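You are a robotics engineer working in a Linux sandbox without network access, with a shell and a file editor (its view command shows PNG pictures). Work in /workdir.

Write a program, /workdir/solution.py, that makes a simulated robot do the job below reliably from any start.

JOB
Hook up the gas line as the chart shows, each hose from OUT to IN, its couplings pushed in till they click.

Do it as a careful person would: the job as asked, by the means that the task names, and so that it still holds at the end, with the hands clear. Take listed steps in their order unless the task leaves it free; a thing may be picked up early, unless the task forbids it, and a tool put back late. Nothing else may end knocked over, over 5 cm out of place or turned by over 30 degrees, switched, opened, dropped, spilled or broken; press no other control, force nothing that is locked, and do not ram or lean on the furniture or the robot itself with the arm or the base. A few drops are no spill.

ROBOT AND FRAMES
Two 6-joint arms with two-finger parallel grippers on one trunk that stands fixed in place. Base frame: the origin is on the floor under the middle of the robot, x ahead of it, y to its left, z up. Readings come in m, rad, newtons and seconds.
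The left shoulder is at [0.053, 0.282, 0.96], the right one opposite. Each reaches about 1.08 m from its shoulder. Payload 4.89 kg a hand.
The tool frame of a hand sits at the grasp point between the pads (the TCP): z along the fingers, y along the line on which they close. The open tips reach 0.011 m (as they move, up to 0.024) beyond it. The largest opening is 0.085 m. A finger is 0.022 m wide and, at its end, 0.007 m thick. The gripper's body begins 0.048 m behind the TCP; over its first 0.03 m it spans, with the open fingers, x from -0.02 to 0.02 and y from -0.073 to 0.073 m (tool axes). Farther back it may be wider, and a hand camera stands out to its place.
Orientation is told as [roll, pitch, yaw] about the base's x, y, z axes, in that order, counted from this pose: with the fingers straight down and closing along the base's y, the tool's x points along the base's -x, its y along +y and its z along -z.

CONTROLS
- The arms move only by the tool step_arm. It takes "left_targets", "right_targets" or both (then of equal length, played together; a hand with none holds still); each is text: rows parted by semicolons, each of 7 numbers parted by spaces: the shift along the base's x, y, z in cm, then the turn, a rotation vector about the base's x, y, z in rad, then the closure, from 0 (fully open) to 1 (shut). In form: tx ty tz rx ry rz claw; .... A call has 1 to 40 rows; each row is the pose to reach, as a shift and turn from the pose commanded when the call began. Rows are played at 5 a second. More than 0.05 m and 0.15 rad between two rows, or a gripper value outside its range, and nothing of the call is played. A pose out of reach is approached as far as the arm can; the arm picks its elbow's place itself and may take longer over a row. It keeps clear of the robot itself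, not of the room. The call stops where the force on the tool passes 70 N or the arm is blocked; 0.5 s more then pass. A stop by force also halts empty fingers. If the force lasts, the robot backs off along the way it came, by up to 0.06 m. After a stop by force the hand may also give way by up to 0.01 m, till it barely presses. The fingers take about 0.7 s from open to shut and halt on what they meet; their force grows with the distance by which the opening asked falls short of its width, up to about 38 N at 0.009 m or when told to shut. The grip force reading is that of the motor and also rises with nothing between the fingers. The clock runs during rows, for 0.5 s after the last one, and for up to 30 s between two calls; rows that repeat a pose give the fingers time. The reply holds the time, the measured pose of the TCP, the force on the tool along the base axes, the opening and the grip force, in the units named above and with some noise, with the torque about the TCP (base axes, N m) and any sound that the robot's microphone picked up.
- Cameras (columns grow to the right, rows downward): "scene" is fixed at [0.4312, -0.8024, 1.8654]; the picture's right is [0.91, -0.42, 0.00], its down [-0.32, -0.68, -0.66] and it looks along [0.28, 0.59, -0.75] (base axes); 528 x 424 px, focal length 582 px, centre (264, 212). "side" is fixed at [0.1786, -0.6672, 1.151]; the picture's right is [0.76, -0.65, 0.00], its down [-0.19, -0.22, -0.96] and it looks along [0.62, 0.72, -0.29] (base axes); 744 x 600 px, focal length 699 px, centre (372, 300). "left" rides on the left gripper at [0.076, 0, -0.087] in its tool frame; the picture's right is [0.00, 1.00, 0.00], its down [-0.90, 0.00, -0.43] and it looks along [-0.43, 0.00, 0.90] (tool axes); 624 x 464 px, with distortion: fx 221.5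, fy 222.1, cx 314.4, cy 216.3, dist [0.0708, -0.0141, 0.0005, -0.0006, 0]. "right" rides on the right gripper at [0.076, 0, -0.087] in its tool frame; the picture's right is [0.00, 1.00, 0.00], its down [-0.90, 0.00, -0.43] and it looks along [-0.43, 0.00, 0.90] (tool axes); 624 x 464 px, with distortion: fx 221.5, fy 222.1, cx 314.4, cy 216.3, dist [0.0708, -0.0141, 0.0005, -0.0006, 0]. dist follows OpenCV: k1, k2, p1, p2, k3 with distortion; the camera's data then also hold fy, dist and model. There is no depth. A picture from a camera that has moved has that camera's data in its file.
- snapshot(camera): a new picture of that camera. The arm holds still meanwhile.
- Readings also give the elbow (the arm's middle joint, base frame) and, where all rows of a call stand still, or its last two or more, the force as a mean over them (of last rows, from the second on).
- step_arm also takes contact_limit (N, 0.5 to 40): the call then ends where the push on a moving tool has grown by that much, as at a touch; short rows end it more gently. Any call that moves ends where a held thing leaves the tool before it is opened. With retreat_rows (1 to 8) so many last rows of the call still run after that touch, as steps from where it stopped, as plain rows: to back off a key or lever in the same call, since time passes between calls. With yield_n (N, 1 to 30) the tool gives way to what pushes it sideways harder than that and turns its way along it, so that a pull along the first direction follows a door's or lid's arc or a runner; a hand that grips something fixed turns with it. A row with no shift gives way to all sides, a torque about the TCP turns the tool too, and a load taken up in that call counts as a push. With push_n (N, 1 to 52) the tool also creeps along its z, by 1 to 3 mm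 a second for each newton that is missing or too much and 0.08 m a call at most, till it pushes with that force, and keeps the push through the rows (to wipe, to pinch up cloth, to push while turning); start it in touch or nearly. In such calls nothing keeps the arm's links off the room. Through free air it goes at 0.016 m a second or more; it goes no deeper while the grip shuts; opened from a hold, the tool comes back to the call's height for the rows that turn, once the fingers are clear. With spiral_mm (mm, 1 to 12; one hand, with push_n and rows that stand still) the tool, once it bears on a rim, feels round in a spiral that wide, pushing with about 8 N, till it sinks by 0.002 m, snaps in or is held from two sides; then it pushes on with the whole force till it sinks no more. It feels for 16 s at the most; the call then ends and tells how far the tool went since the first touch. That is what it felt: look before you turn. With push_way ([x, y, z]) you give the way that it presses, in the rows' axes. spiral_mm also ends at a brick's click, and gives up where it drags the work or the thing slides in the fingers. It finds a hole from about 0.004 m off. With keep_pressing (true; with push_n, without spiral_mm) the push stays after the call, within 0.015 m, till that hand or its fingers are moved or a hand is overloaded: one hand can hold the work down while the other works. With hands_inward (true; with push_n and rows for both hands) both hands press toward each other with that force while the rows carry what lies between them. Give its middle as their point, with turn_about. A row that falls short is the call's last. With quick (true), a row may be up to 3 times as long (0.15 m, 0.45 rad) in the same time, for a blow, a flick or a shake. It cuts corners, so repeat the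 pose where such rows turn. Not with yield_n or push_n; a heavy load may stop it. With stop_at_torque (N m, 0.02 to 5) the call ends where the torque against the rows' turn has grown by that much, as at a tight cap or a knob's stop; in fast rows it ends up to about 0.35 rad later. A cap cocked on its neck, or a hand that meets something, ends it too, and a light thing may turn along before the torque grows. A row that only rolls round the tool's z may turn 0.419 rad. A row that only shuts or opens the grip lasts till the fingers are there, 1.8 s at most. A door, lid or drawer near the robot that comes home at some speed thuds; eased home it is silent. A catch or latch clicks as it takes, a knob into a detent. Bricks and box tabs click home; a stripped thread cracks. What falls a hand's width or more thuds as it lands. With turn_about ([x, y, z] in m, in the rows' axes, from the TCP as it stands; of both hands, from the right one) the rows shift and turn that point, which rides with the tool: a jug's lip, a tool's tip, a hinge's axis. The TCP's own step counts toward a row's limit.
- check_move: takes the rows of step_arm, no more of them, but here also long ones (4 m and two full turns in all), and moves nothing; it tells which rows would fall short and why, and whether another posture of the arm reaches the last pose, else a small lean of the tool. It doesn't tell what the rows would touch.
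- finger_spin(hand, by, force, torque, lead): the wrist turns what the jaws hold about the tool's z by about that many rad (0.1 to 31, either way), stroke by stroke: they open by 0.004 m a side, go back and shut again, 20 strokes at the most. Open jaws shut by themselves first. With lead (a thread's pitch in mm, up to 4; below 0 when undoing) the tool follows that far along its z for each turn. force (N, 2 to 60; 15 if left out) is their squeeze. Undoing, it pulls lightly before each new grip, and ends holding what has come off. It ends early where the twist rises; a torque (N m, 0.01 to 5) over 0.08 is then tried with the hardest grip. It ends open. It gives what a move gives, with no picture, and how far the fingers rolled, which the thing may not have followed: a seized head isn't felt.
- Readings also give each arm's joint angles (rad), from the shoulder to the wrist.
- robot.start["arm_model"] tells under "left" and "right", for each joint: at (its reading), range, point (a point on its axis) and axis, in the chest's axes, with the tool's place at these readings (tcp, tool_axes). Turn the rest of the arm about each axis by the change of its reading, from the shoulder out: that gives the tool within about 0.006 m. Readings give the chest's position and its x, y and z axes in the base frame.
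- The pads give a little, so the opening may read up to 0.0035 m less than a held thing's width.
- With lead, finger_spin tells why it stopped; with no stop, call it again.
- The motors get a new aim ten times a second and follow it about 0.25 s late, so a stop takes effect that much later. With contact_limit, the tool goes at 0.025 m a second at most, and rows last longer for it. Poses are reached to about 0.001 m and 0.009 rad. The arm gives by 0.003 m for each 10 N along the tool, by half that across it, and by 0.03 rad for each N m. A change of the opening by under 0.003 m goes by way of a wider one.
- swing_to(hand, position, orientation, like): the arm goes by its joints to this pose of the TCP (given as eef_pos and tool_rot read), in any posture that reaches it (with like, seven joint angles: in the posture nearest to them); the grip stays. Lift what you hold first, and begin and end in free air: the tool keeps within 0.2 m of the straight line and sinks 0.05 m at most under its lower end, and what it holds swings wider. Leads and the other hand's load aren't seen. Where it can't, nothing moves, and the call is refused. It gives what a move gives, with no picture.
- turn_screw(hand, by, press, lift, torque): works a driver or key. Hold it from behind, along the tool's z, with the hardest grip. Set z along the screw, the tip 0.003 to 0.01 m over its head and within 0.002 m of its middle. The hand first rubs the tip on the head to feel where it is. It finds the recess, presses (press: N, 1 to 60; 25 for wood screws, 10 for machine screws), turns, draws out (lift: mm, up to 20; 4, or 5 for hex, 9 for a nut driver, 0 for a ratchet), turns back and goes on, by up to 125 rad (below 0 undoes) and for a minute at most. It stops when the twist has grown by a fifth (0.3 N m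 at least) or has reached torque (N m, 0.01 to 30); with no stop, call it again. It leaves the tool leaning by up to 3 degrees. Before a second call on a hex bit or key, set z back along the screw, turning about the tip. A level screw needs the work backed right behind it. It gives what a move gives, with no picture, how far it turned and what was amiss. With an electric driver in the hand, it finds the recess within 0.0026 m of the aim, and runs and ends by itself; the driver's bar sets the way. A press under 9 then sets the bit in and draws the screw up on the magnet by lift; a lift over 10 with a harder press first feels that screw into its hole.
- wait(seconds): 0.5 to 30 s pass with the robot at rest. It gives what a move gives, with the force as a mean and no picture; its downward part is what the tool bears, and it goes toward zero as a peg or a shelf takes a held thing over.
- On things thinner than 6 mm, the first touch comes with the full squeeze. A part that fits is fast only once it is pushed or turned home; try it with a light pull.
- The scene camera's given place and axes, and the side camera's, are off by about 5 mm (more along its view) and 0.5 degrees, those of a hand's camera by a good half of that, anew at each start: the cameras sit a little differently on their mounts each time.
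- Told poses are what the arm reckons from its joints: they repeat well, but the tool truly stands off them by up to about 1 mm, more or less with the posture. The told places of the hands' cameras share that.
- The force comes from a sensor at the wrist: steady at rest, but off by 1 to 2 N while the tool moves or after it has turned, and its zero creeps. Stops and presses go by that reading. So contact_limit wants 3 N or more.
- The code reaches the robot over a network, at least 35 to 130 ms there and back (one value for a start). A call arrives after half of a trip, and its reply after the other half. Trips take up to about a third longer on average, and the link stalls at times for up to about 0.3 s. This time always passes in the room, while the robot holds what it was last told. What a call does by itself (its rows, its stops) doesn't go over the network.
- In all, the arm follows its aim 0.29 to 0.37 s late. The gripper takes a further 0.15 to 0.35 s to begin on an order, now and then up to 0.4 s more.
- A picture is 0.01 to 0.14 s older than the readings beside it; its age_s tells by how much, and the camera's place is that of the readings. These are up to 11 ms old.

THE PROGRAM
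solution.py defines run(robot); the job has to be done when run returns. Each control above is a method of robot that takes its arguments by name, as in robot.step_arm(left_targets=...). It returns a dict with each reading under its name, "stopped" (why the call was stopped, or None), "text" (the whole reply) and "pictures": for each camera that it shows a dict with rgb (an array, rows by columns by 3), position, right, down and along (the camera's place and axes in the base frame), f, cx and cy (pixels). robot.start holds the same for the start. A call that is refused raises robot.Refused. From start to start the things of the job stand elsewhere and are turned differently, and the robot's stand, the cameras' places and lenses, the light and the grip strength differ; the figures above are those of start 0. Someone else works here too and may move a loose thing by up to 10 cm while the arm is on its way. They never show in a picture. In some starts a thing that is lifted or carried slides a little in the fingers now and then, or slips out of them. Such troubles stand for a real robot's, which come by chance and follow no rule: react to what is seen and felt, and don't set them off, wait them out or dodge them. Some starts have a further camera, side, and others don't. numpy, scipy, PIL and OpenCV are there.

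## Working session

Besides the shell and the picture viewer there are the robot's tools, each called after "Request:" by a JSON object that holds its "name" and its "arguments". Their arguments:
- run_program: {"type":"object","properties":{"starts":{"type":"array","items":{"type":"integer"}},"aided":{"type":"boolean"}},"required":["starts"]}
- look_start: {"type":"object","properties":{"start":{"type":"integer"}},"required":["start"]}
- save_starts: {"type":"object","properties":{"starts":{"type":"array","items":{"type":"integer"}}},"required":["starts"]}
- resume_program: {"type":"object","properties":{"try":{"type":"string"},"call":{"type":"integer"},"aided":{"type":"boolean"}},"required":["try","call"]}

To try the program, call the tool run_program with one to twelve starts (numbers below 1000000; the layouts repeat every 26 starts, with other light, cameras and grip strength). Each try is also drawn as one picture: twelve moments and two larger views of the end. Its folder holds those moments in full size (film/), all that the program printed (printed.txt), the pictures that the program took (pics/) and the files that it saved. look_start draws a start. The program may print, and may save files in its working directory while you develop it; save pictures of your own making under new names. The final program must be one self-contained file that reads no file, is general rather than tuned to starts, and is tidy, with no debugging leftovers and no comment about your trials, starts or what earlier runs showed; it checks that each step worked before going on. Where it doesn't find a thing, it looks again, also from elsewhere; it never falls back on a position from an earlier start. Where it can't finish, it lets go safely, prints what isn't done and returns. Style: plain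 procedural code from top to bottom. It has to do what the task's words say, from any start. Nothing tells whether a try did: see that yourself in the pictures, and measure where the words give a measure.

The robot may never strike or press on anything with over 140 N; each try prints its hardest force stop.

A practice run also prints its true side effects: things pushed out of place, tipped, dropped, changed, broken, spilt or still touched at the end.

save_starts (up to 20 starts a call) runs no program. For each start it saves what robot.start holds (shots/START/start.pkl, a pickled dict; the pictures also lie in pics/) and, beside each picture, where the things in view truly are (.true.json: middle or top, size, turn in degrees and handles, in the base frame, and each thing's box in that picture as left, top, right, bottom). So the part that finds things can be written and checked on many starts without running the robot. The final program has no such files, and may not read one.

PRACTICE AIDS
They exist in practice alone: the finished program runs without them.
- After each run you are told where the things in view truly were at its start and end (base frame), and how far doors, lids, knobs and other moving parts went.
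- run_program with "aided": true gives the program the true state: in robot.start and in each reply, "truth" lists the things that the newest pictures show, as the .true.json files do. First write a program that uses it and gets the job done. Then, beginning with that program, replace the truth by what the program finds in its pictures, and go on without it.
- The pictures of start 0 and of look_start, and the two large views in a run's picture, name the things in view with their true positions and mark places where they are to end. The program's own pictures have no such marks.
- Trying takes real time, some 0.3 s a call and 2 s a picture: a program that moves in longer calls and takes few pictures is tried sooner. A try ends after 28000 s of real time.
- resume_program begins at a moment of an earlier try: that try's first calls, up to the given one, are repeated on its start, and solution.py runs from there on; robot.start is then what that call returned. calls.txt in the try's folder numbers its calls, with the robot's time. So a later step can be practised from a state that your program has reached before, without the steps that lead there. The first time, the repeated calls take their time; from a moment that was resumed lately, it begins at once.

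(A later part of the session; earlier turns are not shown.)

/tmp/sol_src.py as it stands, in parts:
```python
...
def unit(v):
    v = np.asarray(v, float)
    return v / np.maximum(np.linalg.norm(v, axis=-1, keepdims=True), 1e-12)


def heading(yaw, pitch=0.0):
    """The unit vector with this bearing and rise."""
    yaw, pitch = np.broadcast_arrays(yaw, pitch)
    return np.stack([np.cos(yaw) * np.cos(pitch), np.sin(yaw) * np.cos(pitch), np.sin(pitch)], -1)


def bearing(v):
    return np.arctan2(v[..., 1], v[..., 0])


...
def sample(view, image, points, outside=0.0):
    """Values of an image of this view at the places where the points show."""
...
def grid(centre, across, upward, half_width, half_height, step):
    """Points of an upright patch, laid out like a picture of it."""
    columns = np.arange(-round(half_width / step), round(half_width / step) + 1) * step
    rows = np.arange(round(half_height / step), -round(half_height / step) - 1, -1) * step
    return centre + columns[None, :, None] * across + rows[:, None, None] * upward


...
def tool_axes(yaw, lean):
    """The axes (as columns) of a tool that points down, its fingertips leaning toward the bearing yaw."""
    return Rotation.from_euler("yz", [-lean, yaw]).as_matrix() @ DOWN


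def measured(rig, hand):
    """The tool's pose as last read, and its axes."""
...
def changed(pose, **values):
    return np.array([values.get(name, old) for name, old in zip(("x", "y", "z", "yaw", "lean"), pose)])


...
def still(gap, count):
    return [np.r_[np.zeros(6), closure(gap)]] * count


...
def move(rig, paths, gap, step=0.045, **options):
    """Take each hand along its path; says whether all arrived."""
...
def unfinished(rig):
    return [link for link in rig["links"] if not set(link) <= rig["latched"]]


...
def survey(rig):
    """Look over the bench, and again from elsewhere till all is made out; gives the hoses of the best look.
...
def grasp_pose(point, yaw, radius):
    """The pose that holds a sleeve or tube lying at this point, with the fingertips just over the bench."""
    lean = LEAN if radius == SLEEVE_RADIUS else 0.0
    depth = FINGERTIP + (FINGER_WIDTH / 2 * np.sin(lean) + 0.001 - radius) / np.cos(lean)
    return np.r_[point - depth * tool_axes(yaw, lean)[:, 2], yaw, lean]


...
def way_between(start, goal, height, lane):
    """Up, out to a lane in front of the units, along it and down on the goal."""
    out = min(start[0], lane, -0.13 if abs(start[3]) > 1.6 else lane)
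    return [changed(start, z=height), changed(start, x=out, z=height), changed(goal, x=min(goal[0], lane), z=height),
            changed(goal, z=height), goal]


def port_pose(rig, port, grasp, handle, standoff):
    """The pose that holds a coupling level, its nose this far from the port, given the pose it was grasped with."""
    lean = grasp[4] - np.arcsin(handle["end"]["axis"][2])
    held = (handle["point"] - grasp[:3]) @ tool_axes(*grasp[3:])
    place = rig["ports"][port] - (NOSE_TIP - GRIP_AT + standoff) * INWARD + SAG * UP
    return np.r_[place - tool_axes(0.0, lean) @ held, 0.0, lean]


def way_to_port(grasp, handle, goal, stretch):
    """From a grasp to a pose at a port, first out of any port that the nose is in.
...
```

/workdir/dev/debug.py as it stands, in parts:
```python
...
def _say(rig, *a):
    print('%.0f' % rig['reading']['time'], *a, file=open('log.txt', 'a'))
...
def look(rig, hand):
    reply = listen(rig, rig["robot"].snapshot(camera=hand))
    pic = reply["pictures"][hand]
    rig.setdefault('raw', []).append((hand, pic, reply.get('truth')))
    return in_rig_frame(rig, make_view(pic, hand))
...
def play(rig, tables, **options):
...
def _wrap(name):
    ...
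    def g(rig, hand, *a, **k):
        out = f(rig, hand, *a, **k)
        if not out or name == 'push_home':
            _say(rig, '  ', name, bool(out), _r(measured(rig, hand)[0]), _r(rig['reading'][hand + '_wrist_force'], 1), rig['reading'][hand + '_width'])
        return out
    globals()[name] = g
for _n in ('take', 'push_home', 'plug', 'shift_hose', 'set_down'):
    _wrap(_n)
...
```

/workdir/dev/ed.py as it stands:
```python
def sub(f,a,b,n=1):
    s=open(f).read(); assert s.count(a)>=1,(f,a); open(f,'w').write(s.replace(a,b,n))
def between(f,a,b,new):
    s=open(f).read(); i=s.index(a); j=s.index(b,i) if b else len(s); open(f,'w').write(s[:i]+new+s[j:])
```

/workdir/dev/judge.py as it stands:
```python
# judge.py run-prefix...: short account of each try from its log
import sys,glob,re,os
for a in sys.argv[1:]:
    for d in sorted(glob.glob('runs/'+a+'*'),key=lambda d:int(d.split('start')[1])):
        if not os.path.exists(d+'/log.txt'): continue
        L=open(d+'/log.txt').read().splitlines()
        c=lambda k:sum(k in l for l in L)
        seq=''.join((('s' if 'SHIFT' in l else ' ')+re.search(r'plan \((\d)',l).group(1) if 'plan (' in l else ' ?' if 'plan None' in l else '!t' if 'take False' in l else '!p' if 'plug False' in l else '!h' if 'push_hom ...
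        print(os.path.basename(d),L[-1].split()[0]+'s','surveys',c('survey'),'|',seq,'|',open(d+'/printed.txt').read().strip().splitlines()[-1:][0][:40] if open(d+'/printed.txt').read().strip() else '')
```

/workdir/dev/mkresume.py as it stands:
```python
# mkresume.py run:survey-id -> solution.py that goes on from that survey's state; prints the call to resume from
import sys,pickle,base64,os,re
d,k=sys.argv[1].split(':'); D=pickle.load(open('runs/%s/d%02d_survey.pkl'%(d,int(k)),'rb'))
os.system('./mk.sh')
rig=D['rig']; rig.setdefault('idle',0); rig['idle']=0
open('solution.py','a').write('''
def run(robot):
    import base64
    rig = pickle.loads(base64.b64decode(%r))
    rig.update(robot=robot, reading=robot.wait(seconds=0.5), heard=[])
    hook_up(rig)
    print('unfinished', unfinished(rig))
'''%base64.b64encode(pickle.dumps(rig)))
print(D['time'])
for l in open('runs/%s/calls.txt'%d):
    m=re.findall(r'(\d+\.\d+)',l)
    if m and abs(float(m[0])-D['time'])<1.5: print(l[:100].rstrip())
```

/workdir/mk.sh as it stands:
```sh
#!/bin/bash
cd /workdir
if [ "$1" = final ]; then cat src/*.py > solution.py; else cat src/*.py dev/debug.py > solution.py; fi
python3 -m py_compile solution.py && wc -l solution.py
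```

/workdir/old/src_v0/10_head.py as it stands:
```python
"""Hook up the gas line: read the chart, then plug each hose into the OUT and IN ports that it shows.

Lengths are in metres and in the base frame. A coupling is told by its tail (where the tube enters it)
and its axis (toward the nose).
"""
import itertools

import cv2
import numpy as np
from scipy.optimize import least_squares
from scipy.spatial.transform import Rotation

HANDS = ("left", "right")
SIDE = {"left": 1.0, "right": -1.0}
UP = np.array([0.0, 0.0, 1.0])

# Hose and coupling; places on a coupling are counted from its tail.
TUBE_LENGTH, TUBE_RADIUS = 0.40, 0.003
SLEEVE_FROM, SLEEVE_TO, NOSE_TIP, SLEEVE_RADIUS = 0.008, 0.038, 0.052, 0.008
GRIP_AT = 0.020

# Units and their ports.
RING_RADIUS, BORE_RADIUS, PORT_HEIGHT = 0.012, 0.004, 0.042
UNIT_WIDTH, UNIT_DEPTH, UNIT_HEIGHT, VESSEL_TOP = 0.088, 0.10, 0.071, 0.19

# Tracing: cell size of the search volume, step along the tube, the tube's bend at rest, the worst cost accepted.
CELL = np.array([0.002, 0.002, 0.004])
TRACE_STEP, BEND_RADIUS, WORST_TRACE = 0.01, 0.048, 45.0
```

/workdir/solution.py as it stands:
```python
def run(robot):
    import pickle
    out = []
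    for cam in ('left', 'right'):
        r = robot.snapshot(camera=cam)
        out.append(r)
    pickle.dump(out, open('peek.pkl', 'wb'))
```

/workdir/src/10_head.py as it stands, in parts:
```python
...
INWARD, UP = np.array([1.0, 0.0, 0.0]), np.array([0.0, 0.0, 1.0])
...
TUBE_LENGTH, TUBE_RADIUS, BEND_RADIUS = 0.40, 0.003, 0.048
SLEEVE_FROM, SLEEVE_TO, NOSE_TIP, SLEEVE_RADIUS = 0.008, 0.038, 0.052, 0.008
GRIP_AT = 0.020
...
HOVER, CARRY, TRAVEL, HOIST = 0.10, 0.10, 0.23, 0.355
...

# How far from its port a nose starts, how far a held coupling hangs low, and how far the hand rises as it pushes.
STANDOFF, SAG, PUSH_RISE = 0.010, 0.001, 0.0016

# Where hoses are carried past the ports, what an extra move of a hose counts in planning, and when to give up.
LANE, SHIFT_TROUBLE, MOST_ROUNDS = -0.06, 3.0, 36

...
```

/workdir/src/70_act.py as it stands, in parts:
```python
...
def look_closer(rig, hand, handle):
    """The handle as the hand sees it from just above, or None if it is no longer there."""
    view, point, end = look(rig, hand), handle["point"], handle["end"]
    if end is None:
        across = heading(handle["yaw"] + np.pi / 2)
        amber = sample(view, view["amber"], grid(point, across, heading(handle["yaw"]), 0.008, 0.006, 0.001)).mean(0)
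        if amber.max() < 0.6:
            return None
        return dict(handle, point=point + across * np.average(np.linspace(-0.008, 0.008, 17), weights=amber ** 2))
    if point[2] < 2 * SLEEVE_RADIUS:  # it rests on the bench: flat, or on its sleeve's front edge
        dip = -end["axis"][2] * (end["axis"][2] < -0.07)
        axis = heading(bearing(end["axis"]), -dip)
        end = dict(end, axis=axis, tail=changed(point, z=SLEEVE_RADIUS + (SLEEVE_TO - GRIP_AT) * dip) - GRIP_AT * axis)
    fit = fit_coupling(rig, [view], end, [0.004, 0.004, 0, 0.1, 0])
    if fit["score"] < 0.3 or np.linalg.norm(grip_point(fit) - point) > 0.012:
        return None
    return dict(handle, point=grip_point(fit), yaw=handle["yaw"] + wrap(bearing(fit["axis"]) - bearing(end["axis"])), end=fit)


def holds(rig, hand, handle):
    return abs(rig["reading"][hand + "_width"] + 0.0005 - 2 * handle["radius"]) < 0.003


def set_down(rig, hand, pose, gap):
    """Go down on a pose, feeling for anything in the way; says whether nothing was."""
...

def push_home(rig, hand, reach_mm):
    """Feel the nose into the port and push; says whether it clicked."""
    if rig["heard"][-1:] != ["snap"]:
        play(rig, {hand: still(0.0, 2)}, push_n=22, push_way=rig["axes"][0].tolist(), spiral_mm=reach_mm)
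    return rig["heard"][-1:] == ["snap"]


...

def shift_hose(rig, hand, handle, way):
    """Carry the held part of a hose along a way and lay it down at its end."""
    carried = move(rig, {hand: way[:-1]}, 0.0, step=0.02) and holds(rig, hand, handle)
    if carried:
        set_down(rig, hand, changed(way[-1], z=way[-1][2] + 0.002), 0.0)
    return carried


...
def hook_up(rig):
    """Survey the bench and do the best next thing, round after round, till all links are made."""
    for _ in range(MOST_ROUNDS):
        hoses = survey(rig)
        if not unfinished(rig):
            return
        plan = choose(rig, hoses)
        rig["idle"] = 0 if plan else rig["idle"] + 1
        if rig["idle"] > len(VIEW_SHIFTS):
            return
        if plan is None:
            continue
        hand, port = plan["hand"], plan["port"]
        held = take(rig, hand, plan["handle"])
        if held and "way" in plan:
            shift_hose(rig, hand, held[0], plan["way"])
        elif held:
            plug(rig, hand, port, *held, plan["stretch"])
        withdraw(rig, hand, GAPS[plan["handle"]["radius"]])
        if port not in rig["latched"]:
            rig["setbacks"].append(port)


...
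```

View /workdir/v/a.png

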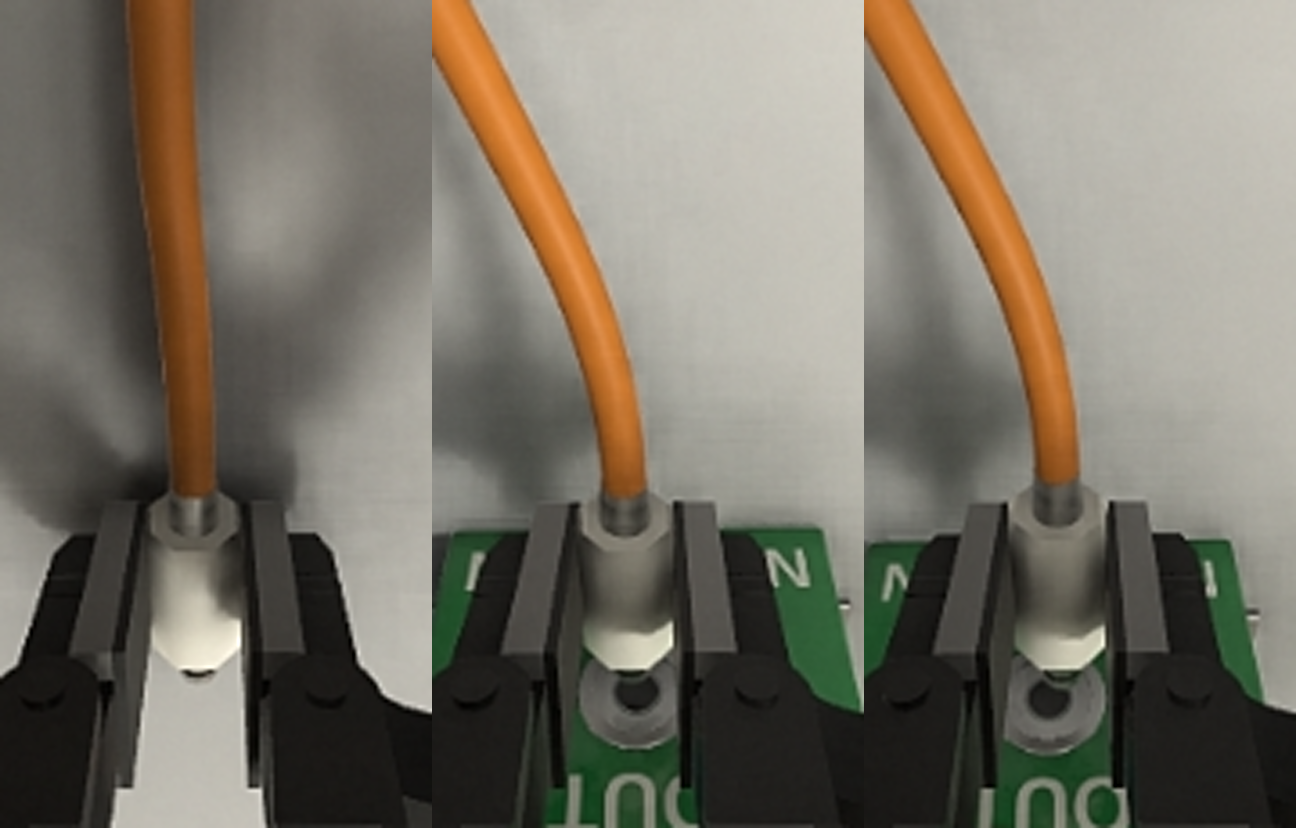

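```bash
cd /workdir && cat > dev/mkexp.py <<'E'
# mkexp.py pkl body.py -> solution.py with that rig state and an experiment
import sys,pickle,base64,os
D=pickle.load(open(sys.argv[1],'rb')); os.system('./mk.sh final')
rig=D['rig']; rig['idle']=0
open('solution.py','a').write('''
import pickle, base64
def _r(a, n=3): return np.round(np.asarray(a, float), n).tolist()
def say(*a): print(*a, file=open('log.txt', 'a'))
def run(robot):
    rig = pickle.loads(base64.b64decode(%r))
    rig.update(robot=robot, reading=robot.wait(seconds=0.5), heard=[])
    experiment(rig)
'''%base64.b64encode(pickle.dumps(rig))+open(sys.argv[2]).read())
E
cat > /tmp/x.py <<'E'
def st(rig, hand, tag):
    r = rig['reading']
    notes = [l[-70:] for l in r['text'].splitlines() if l.startswith(('heard', 'stopped')) or 'first touch' in l]
    say(tag, 't%.1f' % r['time'], _r(measured(rig, hand)[0] * [1000, 1000, 1000, 1, 1], 2), _r(r[hand + '_wrist_force'], 1), _r(r[hand + '_wrist_torque'], 2), rig['heard'], notes)
def experiment(rig):
    hand = 'left'
    ready = measured(rig, hand)[0]
    st(rig, hand, 'ready')
    for dy, dz in ((0, 0), (0.002, 0), (-0.002, 0), (0, 0.002), (0, -0.002), (0.0035, 0), (0, 0.0035), (0, -0.0035)):
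        p = ready + [0, dy, dz, 0, 0]
        move(rig, {hand: [p]}, 0.0)
        move(rig, {hand: [p + [0.019, 0, 0, 0, 0]]}, 0.0, step=0.002, contact_limit=5)
        st(rig, hand, 'off %s %s' % (dy, dz))
        move(rig, {hand: [p]}, 0.0, step=0.004)
    move(rig, {hand: [ready + [0.008, 0, 0, 0, 0]]}, 0.0, step=0.004)
    for k in range(9, 27):
        move(rig, {hand: [ready + [0.001 * k, 0, 0, 0, 0]]}, 0.0)
        st(rig, hand, 'k%d' % k)
        if rig['reading'][hand + '_wrist_force'][0] < -30: break
E
python3 dev/mkexp.py runs/016_start121/d08_close.pkl /tmp/x.py
```

```text
1198 solution.py
```

Request:
{"name": "resume_program", "arguments": {"try": "016_start121", "call": 83}}

```text
start 121: the program ran to its end; ended at 218 s after 44 calls; force stops 0; side effects: gas hose0 a is still touched; picture: runs/020_start121/film.png
truly, at the start (base frame, m): amber hose middle [0.694, 0.393, 0.729]; hose coupling middle [0.814, 0.426, 0.733], turned -97.0 degrees; hose coupling middle [0.802, 0.331, 0.733], turned -97.0 degrees; amber hose middle [0.705, 0.213, 0.729]; hose coupling middle [0.772, 0.107, 0.733], turned -171.0 degrees; hose coupling middle [0.677, 0.092, 0.733], turned -171.0 degrees; amber hose middle [0.913, -0.329, 0.729]; hose coupling middle [1.011, -0.252, 0.733], turned -75.0 degrees; hose coupling middle [1.036, -0.345, 0.733], turned -75.0 degrees; amber hose middle [0.792, -0.194, 0.729]; hose coupling middle [0.734, -0.083, 0.733], turned 5.0 degrees; hose coupling middle [0.83, -0.074, 0.733], turned 5.0 degrees
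truly, at the end (base frame, m): amber hose middle [0.751, 0.176, 0.75]; hose coupling middle [0.857, 0.28, 0.767], turned -89.0 degrees; hose coupling middle [0.857, 0.074, 0.767], turned -90.0 degrees; amber hose middle [0.747, 0.107, 0.747]; hose coupling middle [0.857, 0.189, 0.767], turned -90.0 degrees; hose coupling middle [0.857, 0.026, 0.767], turned -90.0 degrees; amber hose middle [0.913, -0.329, 0.729]; hose coupling middle [1.011, -0.252, 0.733], turned -75.0 degrees; hose coupling middle [1.036, -0.345, 0.733], turned -75.0 degrees; amber hose middle [0.792, -0.194, 0.729]; hose coupling middle [0.734, -0.083, 0.733], turned 5.0 degrees; hose coupling middle [0.83, -0.074, 0.733], turned 5.0 degrees; notebook middle [1.13, 0.52, 0.731], turned -86.0 degrees
```

```bash
cd /workdir && cut -c1-150 runs/020_start121/log.txt
```

```text
ready t157.9 [-47.17, 244.33, 61.92, 0.0, 0.31] [-0.1, -0.5, 0.3] [0.07, 0.01, 0.04] [] []
off 0 0 t161.4 [-33.87, 245.13, 61.12, 0.0, 0.3] [0.8, 0.6, -1.0] [-0.06, -0.04, 0.0] [] ["ommanded pose now lies on the row's line, as far along as t
off 0.002 0 t166.7 [-32.77, 245.93, 60.92, -0.01, 0.3] [2.7, -1.3, -1.4] [-0.08, -0.03, -0.05] [] ["ommanded pose now lies on the row's line, as far a
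off -0.002 0 t171.6 [-37.77, 242.83, 61.42, 0.0, 0.31] [-0.7, -1.0, 0.2] [0.1, 0.06, 0.04] [] ["ommanded pose now lies on the row's line, as far along
off 0 0.002 t176.2 [-37.87, 244.33, 63.52, 0.0, 0.31] [-0.5, -0.2, 0.9] [0.0, 0.04, 0.02] [] ["ommanded pose now lies on the row's line, as far along 
off 0 -0.002 t181.2 [-32.07, 245.22, 60.12, 0.01, 0.31] [2.3, 0.2, -1.2] [0.02, -0.14, 0.03] [] ["ommanded pose now lies on the row's line, as far alo
off 0.0035 0 t186.1 [-37.77, 248.03, 61.92, -0.0, 0.31] [-0.8, -0.1, -0.5] [-0.02, 0.08, 0.0] [] ["ommanded pose now lies on the row's line, as far al
off 0 0.0035 t190.7 [-37.97, 243.73, 64.72, 0.0, 0.31] [-0.7, 0.0, -0.1] [-0.04, 0.03, 0.0] [] ["ommanded pose now lies on the row's line, as far alon
off 0 -0.0035 t195.5 [-36.17, 245.13, 59.52, 0.01, 0.31] [1.3, 1.4, 0.9] [0.06, -0.01, 0.06] [] ["ommanded pose now lies on the row's line, as far alo
k9 t199.5 [-38.17, 244.33, 62.62, -0.0, 0.31] [0.2, -0.4, -0.7] [0.03, 0.0, 0.01] [] []
k10 t200.6 [-36.97, 244.23, 61.62, 0.01, 0.31] [-1.0, 0.7, -1.4] [0.05, 0.02, 0.05] [] []
k11 t201.6 [-36.67, 244.53, 61.72, 0.0, 0.3] [-4.0, 0.8, -2.3] [0.15, 0.16, 0.09] [] []
k12 t202.7 [-35.17, 244.93, 60.62, 0.0, 0.31] [-2.5, 1.6, -4.2] [0.09, 0.13, 0.09] [] []
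k13 t203.8 [-34.77, 244.83, 60.82, 0.0, 0.3] [-4.3, 3.6, -5.9] [0.1, 0.26, 0.15] [] []
k14 t204.8 [-33.27, 244.63, 61.22, -0.0, 0.31] [-5.7, 4.2, -7.4] [0.13, 0.32, 0.18] [] []
k15 t205.9 [-31.77, 244.72, 61.82, 0.01, 0.31] [-3.3, 5.8, -7.4] [0.06, 0.39, 0.17] [] []
k16 t207.0 [-31.57, 244.72, 62.62, 0.0, 0.31] [-5.3, 7.2, -6.8] [0.08, 0.2, 0.23] [] []
k17 t208.0 [-30.37, 244.42, 62.52, 0.0, 0.31] [-6.2, 7.4, -4.4] [0.2, 0.28, 0.28] [] []
k18 t209.1 [-29.87, 244.42, 62.62, 0.0, 0.31] [-8.5, 7.5, -3.7] [0.21, 0.2, 0.29] [] []
k19 t210.1 [-29.07, 244.52, 62.32, 0.0, 0.31] [-11.6, 8.6, -1.9] [0.2, 0.19, 0.3] [] []
k20 t211.2 [-26.57, 244.62, 62.32, 0.0, 0.31] [-9.6, 7.9, -1.3] [0.17, 0.18, 0.26] [] []
k21 t212.3 [-25.57, 244.82, 62.32, 0.0, 0.31] [-7.6, 9.3, -0.3] [0.15, 0.09, 0.27] ['snap'] ['heard: snap']
k22 t213.3 [-25.37, 244.72, 62.52, 0.0, 0.31] [-8.9, 11.5, 0.4] [0.22, 0.22, 0.35] ['snap'] []
k23 t214.4 [-24.77, 244.52, 62.32, 0.0, 0.31] [-12.8, 11.5, 1.9] [0.34, 0.16, 0.38] ['snap'] []
k24 t215.4 [-24.67, 244.62, 62.22, -0.0, 0.3] [-17.5, 11.3, 2.9] [0.3, 0.21, 0.34] ['snap'] []
k25 t216.5 [-22.87, 244.62, 61.32, 0.01, 0.3] [-20.3, 13.9, 2.5] [0.24, 0.33, 0.31] ['snap'] []
k26 t217.6 [-22.87, 244.62, 61.22, 0.0, 0.3] [-23.3, 14.8, 3.1] [0.2, 0.37, 0.33] ['snap'] []
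```

```bash
cd /workdir && cat > dev/pushes.py <<'E'
import sys,glob,re,numpy as np
R=[]
for a in sys.argv[1:]:
  for d in sorted(glob.glob('runs/'+a+'*')):
    first=True
    for l in open(d+'/log.txt'):
        if 'plan (' in l: first=True
        m=re.search(r"spiral_mm'\] \[(.*?)\] .*?the (\w+) tool went since the first touch: \[(.*?)\]",l)
        if m and first:
            first=False
            p=eval('['+m.group(1)+']'); w=eval('['+m.group(3)+']')
            if '121' in d and int(l.split()[0])>200: continue
            R.append((p[0]-w[0],*w,p[4],'snap' in l,m.group(2)=='left',d,l.split()[0]))
A=np.array([r[:7] for r in R],float)
print(len(A),'first pushes; failed',[(r[7][5:],r[8],round(r[0],4),r[1:5]) for r in R if not r[5]])
for lo,hi in ((-1,-0.0355),(-0.0355,-0.0335),(-0.0335,1)):
    B=A[(A[:,0]>=lo)&(A[:,0]<hi)]
    print(lo,hi,len(B),'ok',B[:,5].sum(),'went',(B[:,1:4].mean(0)*1000).round(1),(B[:,1:4].std(0)*1000).round(1),'lean',B[:,4].mean().round(3),B[:,4].std().round(3))
print([(r[7][10:],r[6],np.round(np.array(r[1:4])*1000,1).tolist(),r[4]) for r in R if r[0]<-0.0355])
E
python3 dev/pushes.py 011 013 014 016
```

```text
237 first pushes; failed [('011_start5', '106', -0.0356, (0.0096, -0.0001, 0.005, 0.148)), ('011_start5', '355', -0.0304, (0.0004, -0.0007, 0.0064, 0.255)), ('016_start121', '167', -0.0359, (0.0179, -0.0029, -0.0012, 0.141)), ('016_start123', '311', -0.0353, (0.0123, -0.0003, 0.0025, 0.138))]
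-1 -0.0355 12 ok 10.0 went [13.7 -0.2  0.9] [2.1 1.3 1.4] lean 0.22 0.065
-0.0355 -0.0335 17 ok 16.0 went [10.  -0.1  1.5] [1.3 0.3 0.5] lean 0.251 0.064
-0.0335 1 208 ok 207.0 went [ 8.7 -0.   1.4] [1.4 0.3 0.6] lean 0.236 0.023
[('tart5', True, [9.6, -0.1, 5.0], 0.148), ('tart5', False, [14.2, 0.6, 1.9], 0.208), ('tart5', True, [9.9, -0.3, 0.4], 0.408), ('tart24', True, [13.9, -1.7, 0.7], 0.228), ('tart24', True, [14.4, -0.4, 0.0], 0.206), ('tart4', True, [13.6, 1.1, 0.8], 0.241), ('tart117', True, [14.9, -0.4, 0.1], 0.196), ('tart119', True, [13.5, -1.8, 1.2], 0.238), ('tart121', True, [17.9, -2.9, -1.2], 0.141), ('tart124', True, [14.6, 1.4, 0.9], 0.199), ('tart124', False, [13.7, 1.3, 0.2], 0.239), ('tart125', True, [14.7, 0.9, 0.9], 0.192)]
```

```bash
cd /workdir && cat > /tmp/e.py <<'E'
exec(open('dev/ed.py').read())
f='src/70_act.py'
between(f,'def push_home','def shift_hose','''def tail_mark(rig, hand, handle, grasp):
    """Where along the held coupling's line its tube seems to end; this changes when it slides or tips in the fingers."""
    here, axes = measured(rig, hand)
    line = handle["end"]["tail"] + TUBE_RADIUS * UP + np.outer(np.linspace(-0.012, 0.012, 49), handle["end"]["axis"])
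    points = here[:3] + ((line - grasp[:3]) @ tool_axes(*grasp[3:]) * [1, 0, 1]) @ axes.T
    view = look(rig, hand)
    return 0.024 * np.minimum(sample(view, view["amber"], points) / 0.7, 1).mean()


def clicked(rig):
    return rig["heard"][-1:] == ["snap"]


def feel_in(rig, hand, ready):
    """From a pose before the port, feel gently for its bore; says whether the nose is in."""
    play(rig, {hand: still(0.0, 2)}, push_n=FEELING_FORCE, push_way=rig["axes"][0].tolist(), spiral_mm=7)
    return clicked(rig) or measured(rig, hand)[0][0] > ready[0] + STANDOFF + 0.003


def push_home(rig, hand, port, handle, grasp):
    """Push a coupling whose nose is in the bore; says whether it clicked.

    It is aslant by as much as the hand had to rise or sink to find the bore, and is set level first.
    """
    here, ready = measured(rig, hand)[0], port_pose(rig, port, grasp, handle, 0.0)
    depth, risen = here[0] - ready[0], here[2] - ready[2]
    if abs(risen) > 0.0025:
        axis = heading(0.0, np.arcsin(handle["end"]["axis"][2]) - risen / (NOSE_TIP - GRIP_AT))
        here = changed(port_pose(rig, port, grasp, dict(handle, end={"axis": axis}), -depth), y=here[1])
    home = changed(here, x=here[0] + NOSE_TIP - SLEEVE_TO - depth + OVERPUSH)
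    move(rig, {hand: [here, home]}, 0.0, step=0.0015, contact_limit=PUSHING_FORCE)
    return clicked(rig)


def plug(rig, hand, port, handle, grasp, stretch):
    """Carry the held coupling to the port and latch it; if it shifts in the fingers or won't go, lay it down again."""
    ready, mark = port_pose(rig, port, grasp, handle, STANDOFF), tail_mark(rig, hand, handle, grasp)

    def held_as_before():
        return holds(rig, hand, handle) and abs(tail_mark(rig, hand, handle, grasp) - mark) < MOST_SLIDE

    if move(rig, {hand: way_to_port(grasp, handle, ready, stretch)[:-1]}, 0.0, step=0.025):
        for rise in (0.0, -0.004, 0.004):
            start = changed(ready, z=ready[2] + rise)
            if not (move(rig, {hand: [start]}, 0.0, step=0.005, contact_limit=12) and held_as_before()):
                break
            if feel_in(rig, hand, ready):
                if clicked(rig) or (held_as_before() and push_home(rig, hand, port, handle, grasp)):
                    rig["latched"].add(port)
                    return True
                break
            move(rig, {hand: [changed(measured(rig, hand)[0], x=ready[0])]}, 0.0, step=0.004)
    if rig["reading"][hand + "_width"] > 0.003:
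        here = measured(rig, hand)[0]
        clear = changed(here, x=min(here[0], ready[0] - 0.01))
        spot = changed(handle["point"], x=min(handle["point"][0], -0.08), z=SLEEVE_RADIUS)
        spot = grasp_pose(spot, grasp[3], SLEEVE_RADIUS)
        move(rig, {hand: [clear]}, 0.0, step=0.004)
        if move(rig, {hand: way_between(clear, spot, CARRY, LANE)[:-1]}, 0.0, step=0.025):
            set_down(rig, hand, spot, 0.0)
    return False


''')
sub(f,'''    if point[2] < 2 * SLEEVE_RADIUS:  # it rests on the bench: flat, or on its sleeve's front edge
        dip = -end["axis"][2] * (end["axis"][2] < -0.07)
        axis = heading(bearing(end["axis"]), -dip)
        end = dict(end, axis=axis, tail=changed(point, z=SLEEVE_RADIUS + (SLEEVE_TO - GRIP_AT) * dip) - GRIP_AT * axis)
''','''    if point[2] < 2 * SLEEVE_RADIUS:  # it rests on the bench: flat, or on an edge of its sleeve
        rise = 0.0 if -0.07 < end["axis"][2] < 0.13 else end["axis"][2]
        height = SLEEVE_RADIUS + max((GRIP_AT - SLEEVE_TO) * rise, (GRIP_AT - SLEEVE_FROM) * rise)
        axis = heading(bearing(end["axis"]), rise)
        end = dict(end, axis=axis, tail=changed(point, z=height) - GRIP_AT * axis)
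''')
sub(f,'''    for _ in range(MOST_ROUNDS):
        hoses = survey(rig)
        if not unfinished(rig):
            return
''','''    for number in itertools.count():
        hoses = survey(rig)
        if not unfinished(rig) or number == MOST_ROUNDS:
            return
''')
sub('src/10_head.py','''# How far from its port a nose starts, how far a held coupling hangs low, and how far the hand rises as it pushes.
STANDOFF, SAG, PUSH_RISE = 0.010, 0.001, 0.0016
''','''# How far from its port a nose starts, how far a held coupling hangs low, and how far it may shift in the fingers.
STANDOFF, SAG, MOST_SLIDE = 0.010, 0.001, 0.004

# The forces that find the bore and that push a coupling home, and how far beyond home the hand aims, since it gives.
FEELING_FORCE, PUSHING_FORCE, OVERPUSH = 8, 18, 0.005
''')
f='dev/debug.py'
sub(f,"if not out or name == 'push_home':","if not out or name in ('push_home', 'feel_in'):")
sub(f,"('take', 'push_home',","('take', 'feel_in', 'push_home',")
open(f,'a').write('''
_tail_mark = tail_mark
def tail_mark(rig, hand, handle, grasp):
    out = _tail_mark(rig, hand, handle, grasp)
    _say(rig, '    mark %.1f' % (1000 * out - 12))
    return out
''')
E
python3 /tmp/e.py; cat > /tmp/x.py <<'E'
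def st(rig, hand, tag):
    r = rig['reading']
    notes = [l[-32:] for l in r['text'].splitlines() if l.startswith(('heard')) or 'first touch' in l]
    say(tag, 't%.1f' % r['time'], _r(measured(rig, hand)[0] * [1000, 1000, 1000, 1, 1], 2), _r(r[hand + '_wrist_force'], 1), notes)
def experiment(rig):
    hand, port = 'left', 0
    ready = measured(rig, hand)[0]
    grasp = ready
    point = rig['ports'][0] - 0.042 * INWARD + SAG * UP
    handle = {'point': point, 'radius': SLEEVE_RADIUS, 'end': {'axis': INWARD, 'tail': point - GRIP_AT * INWARD}}
    for dy, dz, dl in ((0, 0, 0), (-0.002, 0, 0), (0, 0.003, 0), (0, -0.004, 0), (0.003, 0.002, 0), (0, 0, 0.15), (0, 0, -0.15), (0, 0, 0.07), (0, 0, -0.07)):
        h2 = dict(handle, end=dict(handle['end'], axis=heading(0.0, dl)))
        p = port_pose(rig, port, grasp, h2, STANDOFF) + [0, dy, dz, 0, 0]
        move(rig, {hand: [p]}, 0.0, step=0.004)
        m0 = tail_mark(rig, hand, handle, grasp)
        rig['heard'] = []
        ok = feel_in(rig, hand, p)
        st(rig, hand, 'off %s %s %s: %s marks %.1f %.1f' % (dy, dz, dl, ok, 1000 * m0, 1000 * tail_mark(rig, hand, handle, grasp)))
        if dl and ok and not clicked(rig):
            st(rig, hand, '   push %s' % push_home(rig, hand, port, h2, grasp))
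        move(rig, {hand: [changed(measured(rig, hand)[0], x=ready[0])]}, 0.0, step=0.003)
        st(rig, hand, '   out')
E
python3 dev/mkexp.py runs/016_start121/d08_close.pkl /tmp/x.py
```

```text
1230 solution.py
```

Request:
{"name": "resume_program", "arguments": {"try": "016_start121", "call": 83}}

```text
start 121: the program ran to its end; ended at 270 s after 50 calls; force stops 0; side effects: gas hose0 a is still touched; picture: runs/021_start121/film.png
truly, at the start (base frame, m): amber hose middle [0.694, 0.393, 0.729]; hose coupling middle [0.814, 0.426, 0.733], turned -97.0 degrees; hose coupling middle [0.802, 0.331, 0.733], turned -97.0 degrees; amber hose middle [0.705, 0.213, 0.729]; hose coupling middle [0.772, 0.107, 0.733], turned -171.0 degrees; hose coupling middle [0.677, 0.092, 0.733], turned -171.0 degrees; amber hose middle [0.913, -0.329, 0.729]; hose coupling middle [1.011, -0.252, 0.733], turned -75.0 degrees; hose coupling middle [1.036, -0.345, 0.733], turned -75.0 degrees; amber hose middle [0.792, -0.194, 0.729]; hose coupling middle [0.734, -0.083, 0.733], turned 5.0 degrees; hose coupling middle [0.83, -0.074, 0.733], turned 5.0 degrees
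truly, at the end (base frame, m): amber hose middle [0.741, 0.173, 0.748]; hose coupling middle [0.835, 0.28, 0.766], turned -90.0 degrees; hose coupling middle [0.857, 0.074, 0.767], turned -90.0 degrees; amber hose middle [0.747, 0.107, 0.747]; hose coupling middle [0.857, 0.189, 0.767], turned -90.0 degrees; hose coupling middle [0.857, 0.026, 0.767], turned -90.0 degrees; amber hose middle [0.913, -0.329, 0.729]; hose coupling middle [1.011, -0.252, 0.733], turned -75.0 degrees; hose coupling middle [1.036, -0.345, 0.733], turned -75.0 degrees; amber hose middle [0.792, -0.194, 0.729]; hose coupling middle [0.734, -0.083, 0.733], turned 5.0 degrees; hose coupling middle [0.83, -0.074, 0.733], turned 5.0 degrees; notebook middle [1.13, 0.52, 0.731], turned -86.0 degrees
```

```bash
cd /workdir && cut -c1-190 runs/021_start121/log.txt
```

```text
off 0 0 0: True marks 13.1 13.1 t172.9 [-25.57, 244.62, 60.72, 0.0, 0.29] [-1.1, -0.5, 0.3] ['ouch: [0.0051, -0.0004, -0.0007]']
   out t175.5 [-47.57, 244.53, 60.52, 0.0, 0.29] [0.1, -1.2, 0.1] []
off -0.002 0 0: True marks 12.3 13.0 t182.7 [-28.47, 244.72, 62.32, 0.01, 0.28] [-0.9, -0.8, -0.5] [' touch: [0.0086, 0.0026, 0.0005]']
   out t185.1 [-47.47, 244.23, 61.72, 0.01, 0.28] [0.7, -0.6, -0.6] []
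off 0 0.003 0: True marks 13.7 13.5 t194.2 [-28.67, 245.42, 62.32, 0.0, 0.27] [-2.0, -0.9, -0.4] ['touch: [0.0085, 0.0009, -0.0028]']
   out t196.6 [-46.57, 245.43, 62.12, 0.0, 0.27] [0.8, -0.1, -0.4] []
off 0 -0.004 0: True marks 13.2 13.1 t204.4 [-28.47, 245.22, 62.32, 0.01, 0.28] [-1.5, -0.1, 0.0] [' touch: [0.0086, 0.0009, 0.0038]']
   out t206.8 [-47.07, 245.03, 61.62, 0.01, 0.29] [0.2, -0.2, 0.0] []
off 0.003 0.002 0: True marks 13.6 13.7 t215.6 [-28.67, 245.62, 62.22, -0.01, 0.29] [-0.5, -0.8, 0.1] ['ouch: [0.0084, -0.0018, -0.0014]']
   out t218.0 [-46.97, 246.03, 62.22, -0.0, 0.28] [0.2, -0.4, -0.5] []
off 0 0 0.15: True marks 13.3 13.1 t225.4 [-28.57, 244.82, 66.52, 0.01, 0.15] [-0.9, -0.9, -1.1] [' touch: [0.0052, 0.0008, 0.0045]']
   push True t228.9 [-23.27, 245.12, 61.82, 0.0, 0.27] [-1.1, 1.5, -0.7] ['heard: snap']
   out t231.3 [-47.17, 245.23, 61.52, 0.0, 0.27] [1.3, 0.3, 0.0] ['heard: pop']
off 0 0 -0.15: True marks 12.4 13.5 t240.2 [-32.97, 245.13, 56.62, 0.0, 0.43] [-1.7, 0.6, -0.4] ['touch: [0.0065, 0.0005, -0.0043]']
   push True t243.8 [-24.17, 245.22, 60.92, 0.0, 0.32] [-0.2, -0.2, -0.5] ['heard: snap']
   out t246.2 [-46.87, 245.03, 60.82, 0.0, 0.32] [0.5, -0.6, -0.6] ['heard: pop']
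off 0 0 0.07: True marks 13.9 13.0 t251.2 [-28.27, 244.82, 63.22, 0.01, 0.23] [0.4, 0.3, 0.7] [' touch: [0.0054, 0.0001, 0.0003]']
   push False t253.3 [-26.27, 245.12, 63.62, 0.01, 0.22] [-1.1, 0.3, -0.5] []
   out t255.6 [-46.77, 244.93, 62.92, 0.01, 0.23] [0.6, 0.2, 0.0] []
off 0 0 -0.07: True marks 12.5 12.6 t265.0 [-29.77, 245.42, 59.02, -0.0, 0.35] [-1.7, -0.2, -0.2] [' touch: [0.008, 0.0009, -0.0026]']
   push True t267.7 [-24.77, 245.22, 59.62, 0.0, 0.34] [0.2, -0.4, 0.6] ['heard: snap']
   out t270.2 [-46.77, 245.03, 58.92, 0.0, 0.34] [1.3, -0.1, 0.4] ['heard: pop']
```

```bash
cd /workdir && cat > /tmp/e.py <<'E'
exec(open('dev/ed.py').read())
f='src/70_act.py'
between(f,'def tail_mark','def shift_hose','''def slide_since(rig, hand, first, end):
    """How far the held coupling's tail has moved in the hand's picture since the first view of it."""
    strip = grid(end["tail"] + TUBE_RADIUS * UP, unit(np.cross(UP, end["axis"])), end["axis"], 0.002, 0.012, 0.0005)
    before, now = [np.minimum(sample(first, view["amber"], strip).max(1) / 0.7, 1).sum() for view in (first, look(rig, hand))]
    return 0.0005 * abs(now - before)


def clicked(rig):
    return rig["heard"][-1:] == ["snap"]


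def feel_in(rig, hand, ready):
    """From a pose before the port, feel gently for its bore; says whether the nose is in."""
    play(rig, {hand: still(0.0, 2)}, push_n=FEELING_FORCE, push_way=rig["axes"][0].tolist(), spiral_mm=7)
    return clicked(rig) or measured(rig, hand)[0][0] > ready[0] + STANDOFF + 0.002


def push_home(rig, hand, port, held):
    """Level a coupling whose nose is in the bore and push it; says whether it clicked. held is its grip point in tool axes."""
    here, axes = measured(rig, hand)
    point, bore = here[:3] + axes @ held, rig["ports"][port] + SAG * UP
    lean = here[4] + np.clip((point[2] - bore[2]) / (NOSE_TIP - GRIP_AT), -0.2, 0.2)
    level = np.r_[changed(point, z=bore[2]) - tool_axes(0.0, lean) @ held, 0.0, lean]
    home = changed(level, x=level[0] + bore[0] - (SLEEVE_TO - GRIP_AT) - point[0] + OVERPUSH)
    move(rig, {hand: [level, home]}, 0.0, step=0.0015, contact_limit=PUSHING_FORCE)
    return clicked(rig)


def lay_back(rig, hand, handle, grasp):
    """Lay a held coupling down again where it was taken, or in front of the units if that was at a port."""
    here = measured(rig, hand)[0]
    clear = changed(here, x=min(here[0], LANE))
    spot = grasp_pose(changed(handle["point"], x=min(handle["point"][0], -0.08), z=SLEEVE_RADIUS), grasp[3], SLEEVE_RADIUS)
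    move(rig, {hand: [clear]}, 0.0, step=0.004 if here[2] < CARRY else 0.025)
    if move(rig, {hand: way_between(clear, spot, CARRY, LANE)[:-1]}, 0.0, step=0.025):
        set_down(rig, hand, spot, 0.0)


def plug(rig, hand, port, handle, grasp, stretch):
    """Carry the held coupling to the port and latch it; says whether it clicked. One that has shifted isn't pushed."""
    first, ready = look(rig, hand), port_pose(rig, port, grasp, handle, STANDOFF)
    held = (handle["point"] - grasp[:3]) @ tool_axes(*grasp[3:])

    def held_as_before():
        return holds(rig, hand, handle) and slide_since(rig, hand, first, handle["end"]) < MOST_SLIDE

    if not move(rig, {hand: way_to_port(grasp, handle, ready, stretch)[:-1]}, 0.0, step=0.025):
        return False
    for rise in (0.0, -0.004, 0.004):
        if not (move(rig, {hand: [changed(ready, z=ready[2] + rise)]}, 0.0, step=0.005, contact_limit=12) and held_as_before()):
            return False
        if feel_in(rig, hand, ready):
            return clicked(rig) or any(held_as_before() and push_home(rig, hand, port, held) for _ in range(2))
        move(rig, {hand: [changed(measured(rig, hand)[0], x=ready[0])]}, 0.0, step=0.004)
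    return False


''')
sub(f,'''        elif held:
            plug(rig, hand, port, *held, plan["stretch"])
''','''        elif held and plug(rig, hand, port, *held, plan["stretch"]):
            rig["latched"].add(port)
        elif held and rig["reading"][hand + "_width"] > 0.003:
            lay_back(rig, hand, *held)
''')
sub('src/10_head.py','0.010, 0.001, 0.004','0.010, 0.0005, 0.004')
sub('src/10_head.py','= 8, 18, 0.005','= 8, 25, 0.005')
f='dev/debug.py'
between(f,'_tail_mark = tail_mark',None,'''_slide_since = slide_since
def slide_since(rig, hand, first, end):
    out = _slide_since(rig, hand, first, end)
    _say(rig, '    slide %.1f' % (1000 * out))
    return out
_push_home = push_home
def push_home(rig, hand, port, held):
    here, axes = measured(rig, hand)
    _say(rig, '    inbore', hand, port, _r(1000 * (here[:3] + axes @ held - rig['ports'][port]), 1), _r(here[3:]))
    out = _push_home(rig, hand, port, held)
    here, axes = measured(rig, hand)
    _say(rig, '    pushed', out, _r(1000 * (here[:3] + axes @ held - rig['ports'][port]), 1), _r(here[3:]))
    return out
''')
sub('dev/judge.py',"'!h' if 'push_home False' in l else","'!h' if 'push_home False' in l else '!f' if 'feel_in False' in l else '(slid%s)'%l.split()[-1] if ' slide ' in l and float(l.split()[-1])>2 else '(LOST)' if 'left the tool' in l else")
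E
python3 /tmp/e.py; ./mk.sh; python3 dev/mkresume.py 016_start121:9
```

```text
1313 solution.py
1313 solution.py
228.6
101 228.6 s step_arm
102 228.7 s snapshot
103 228.8 s snapshot
```

```bash
cd /workdir && sed -i 's/-0.06, 3.0, 36/-0.06, 3.0, 30/' src/10_head.py && ./mk.sh
```

```text
1313 solution.py
```

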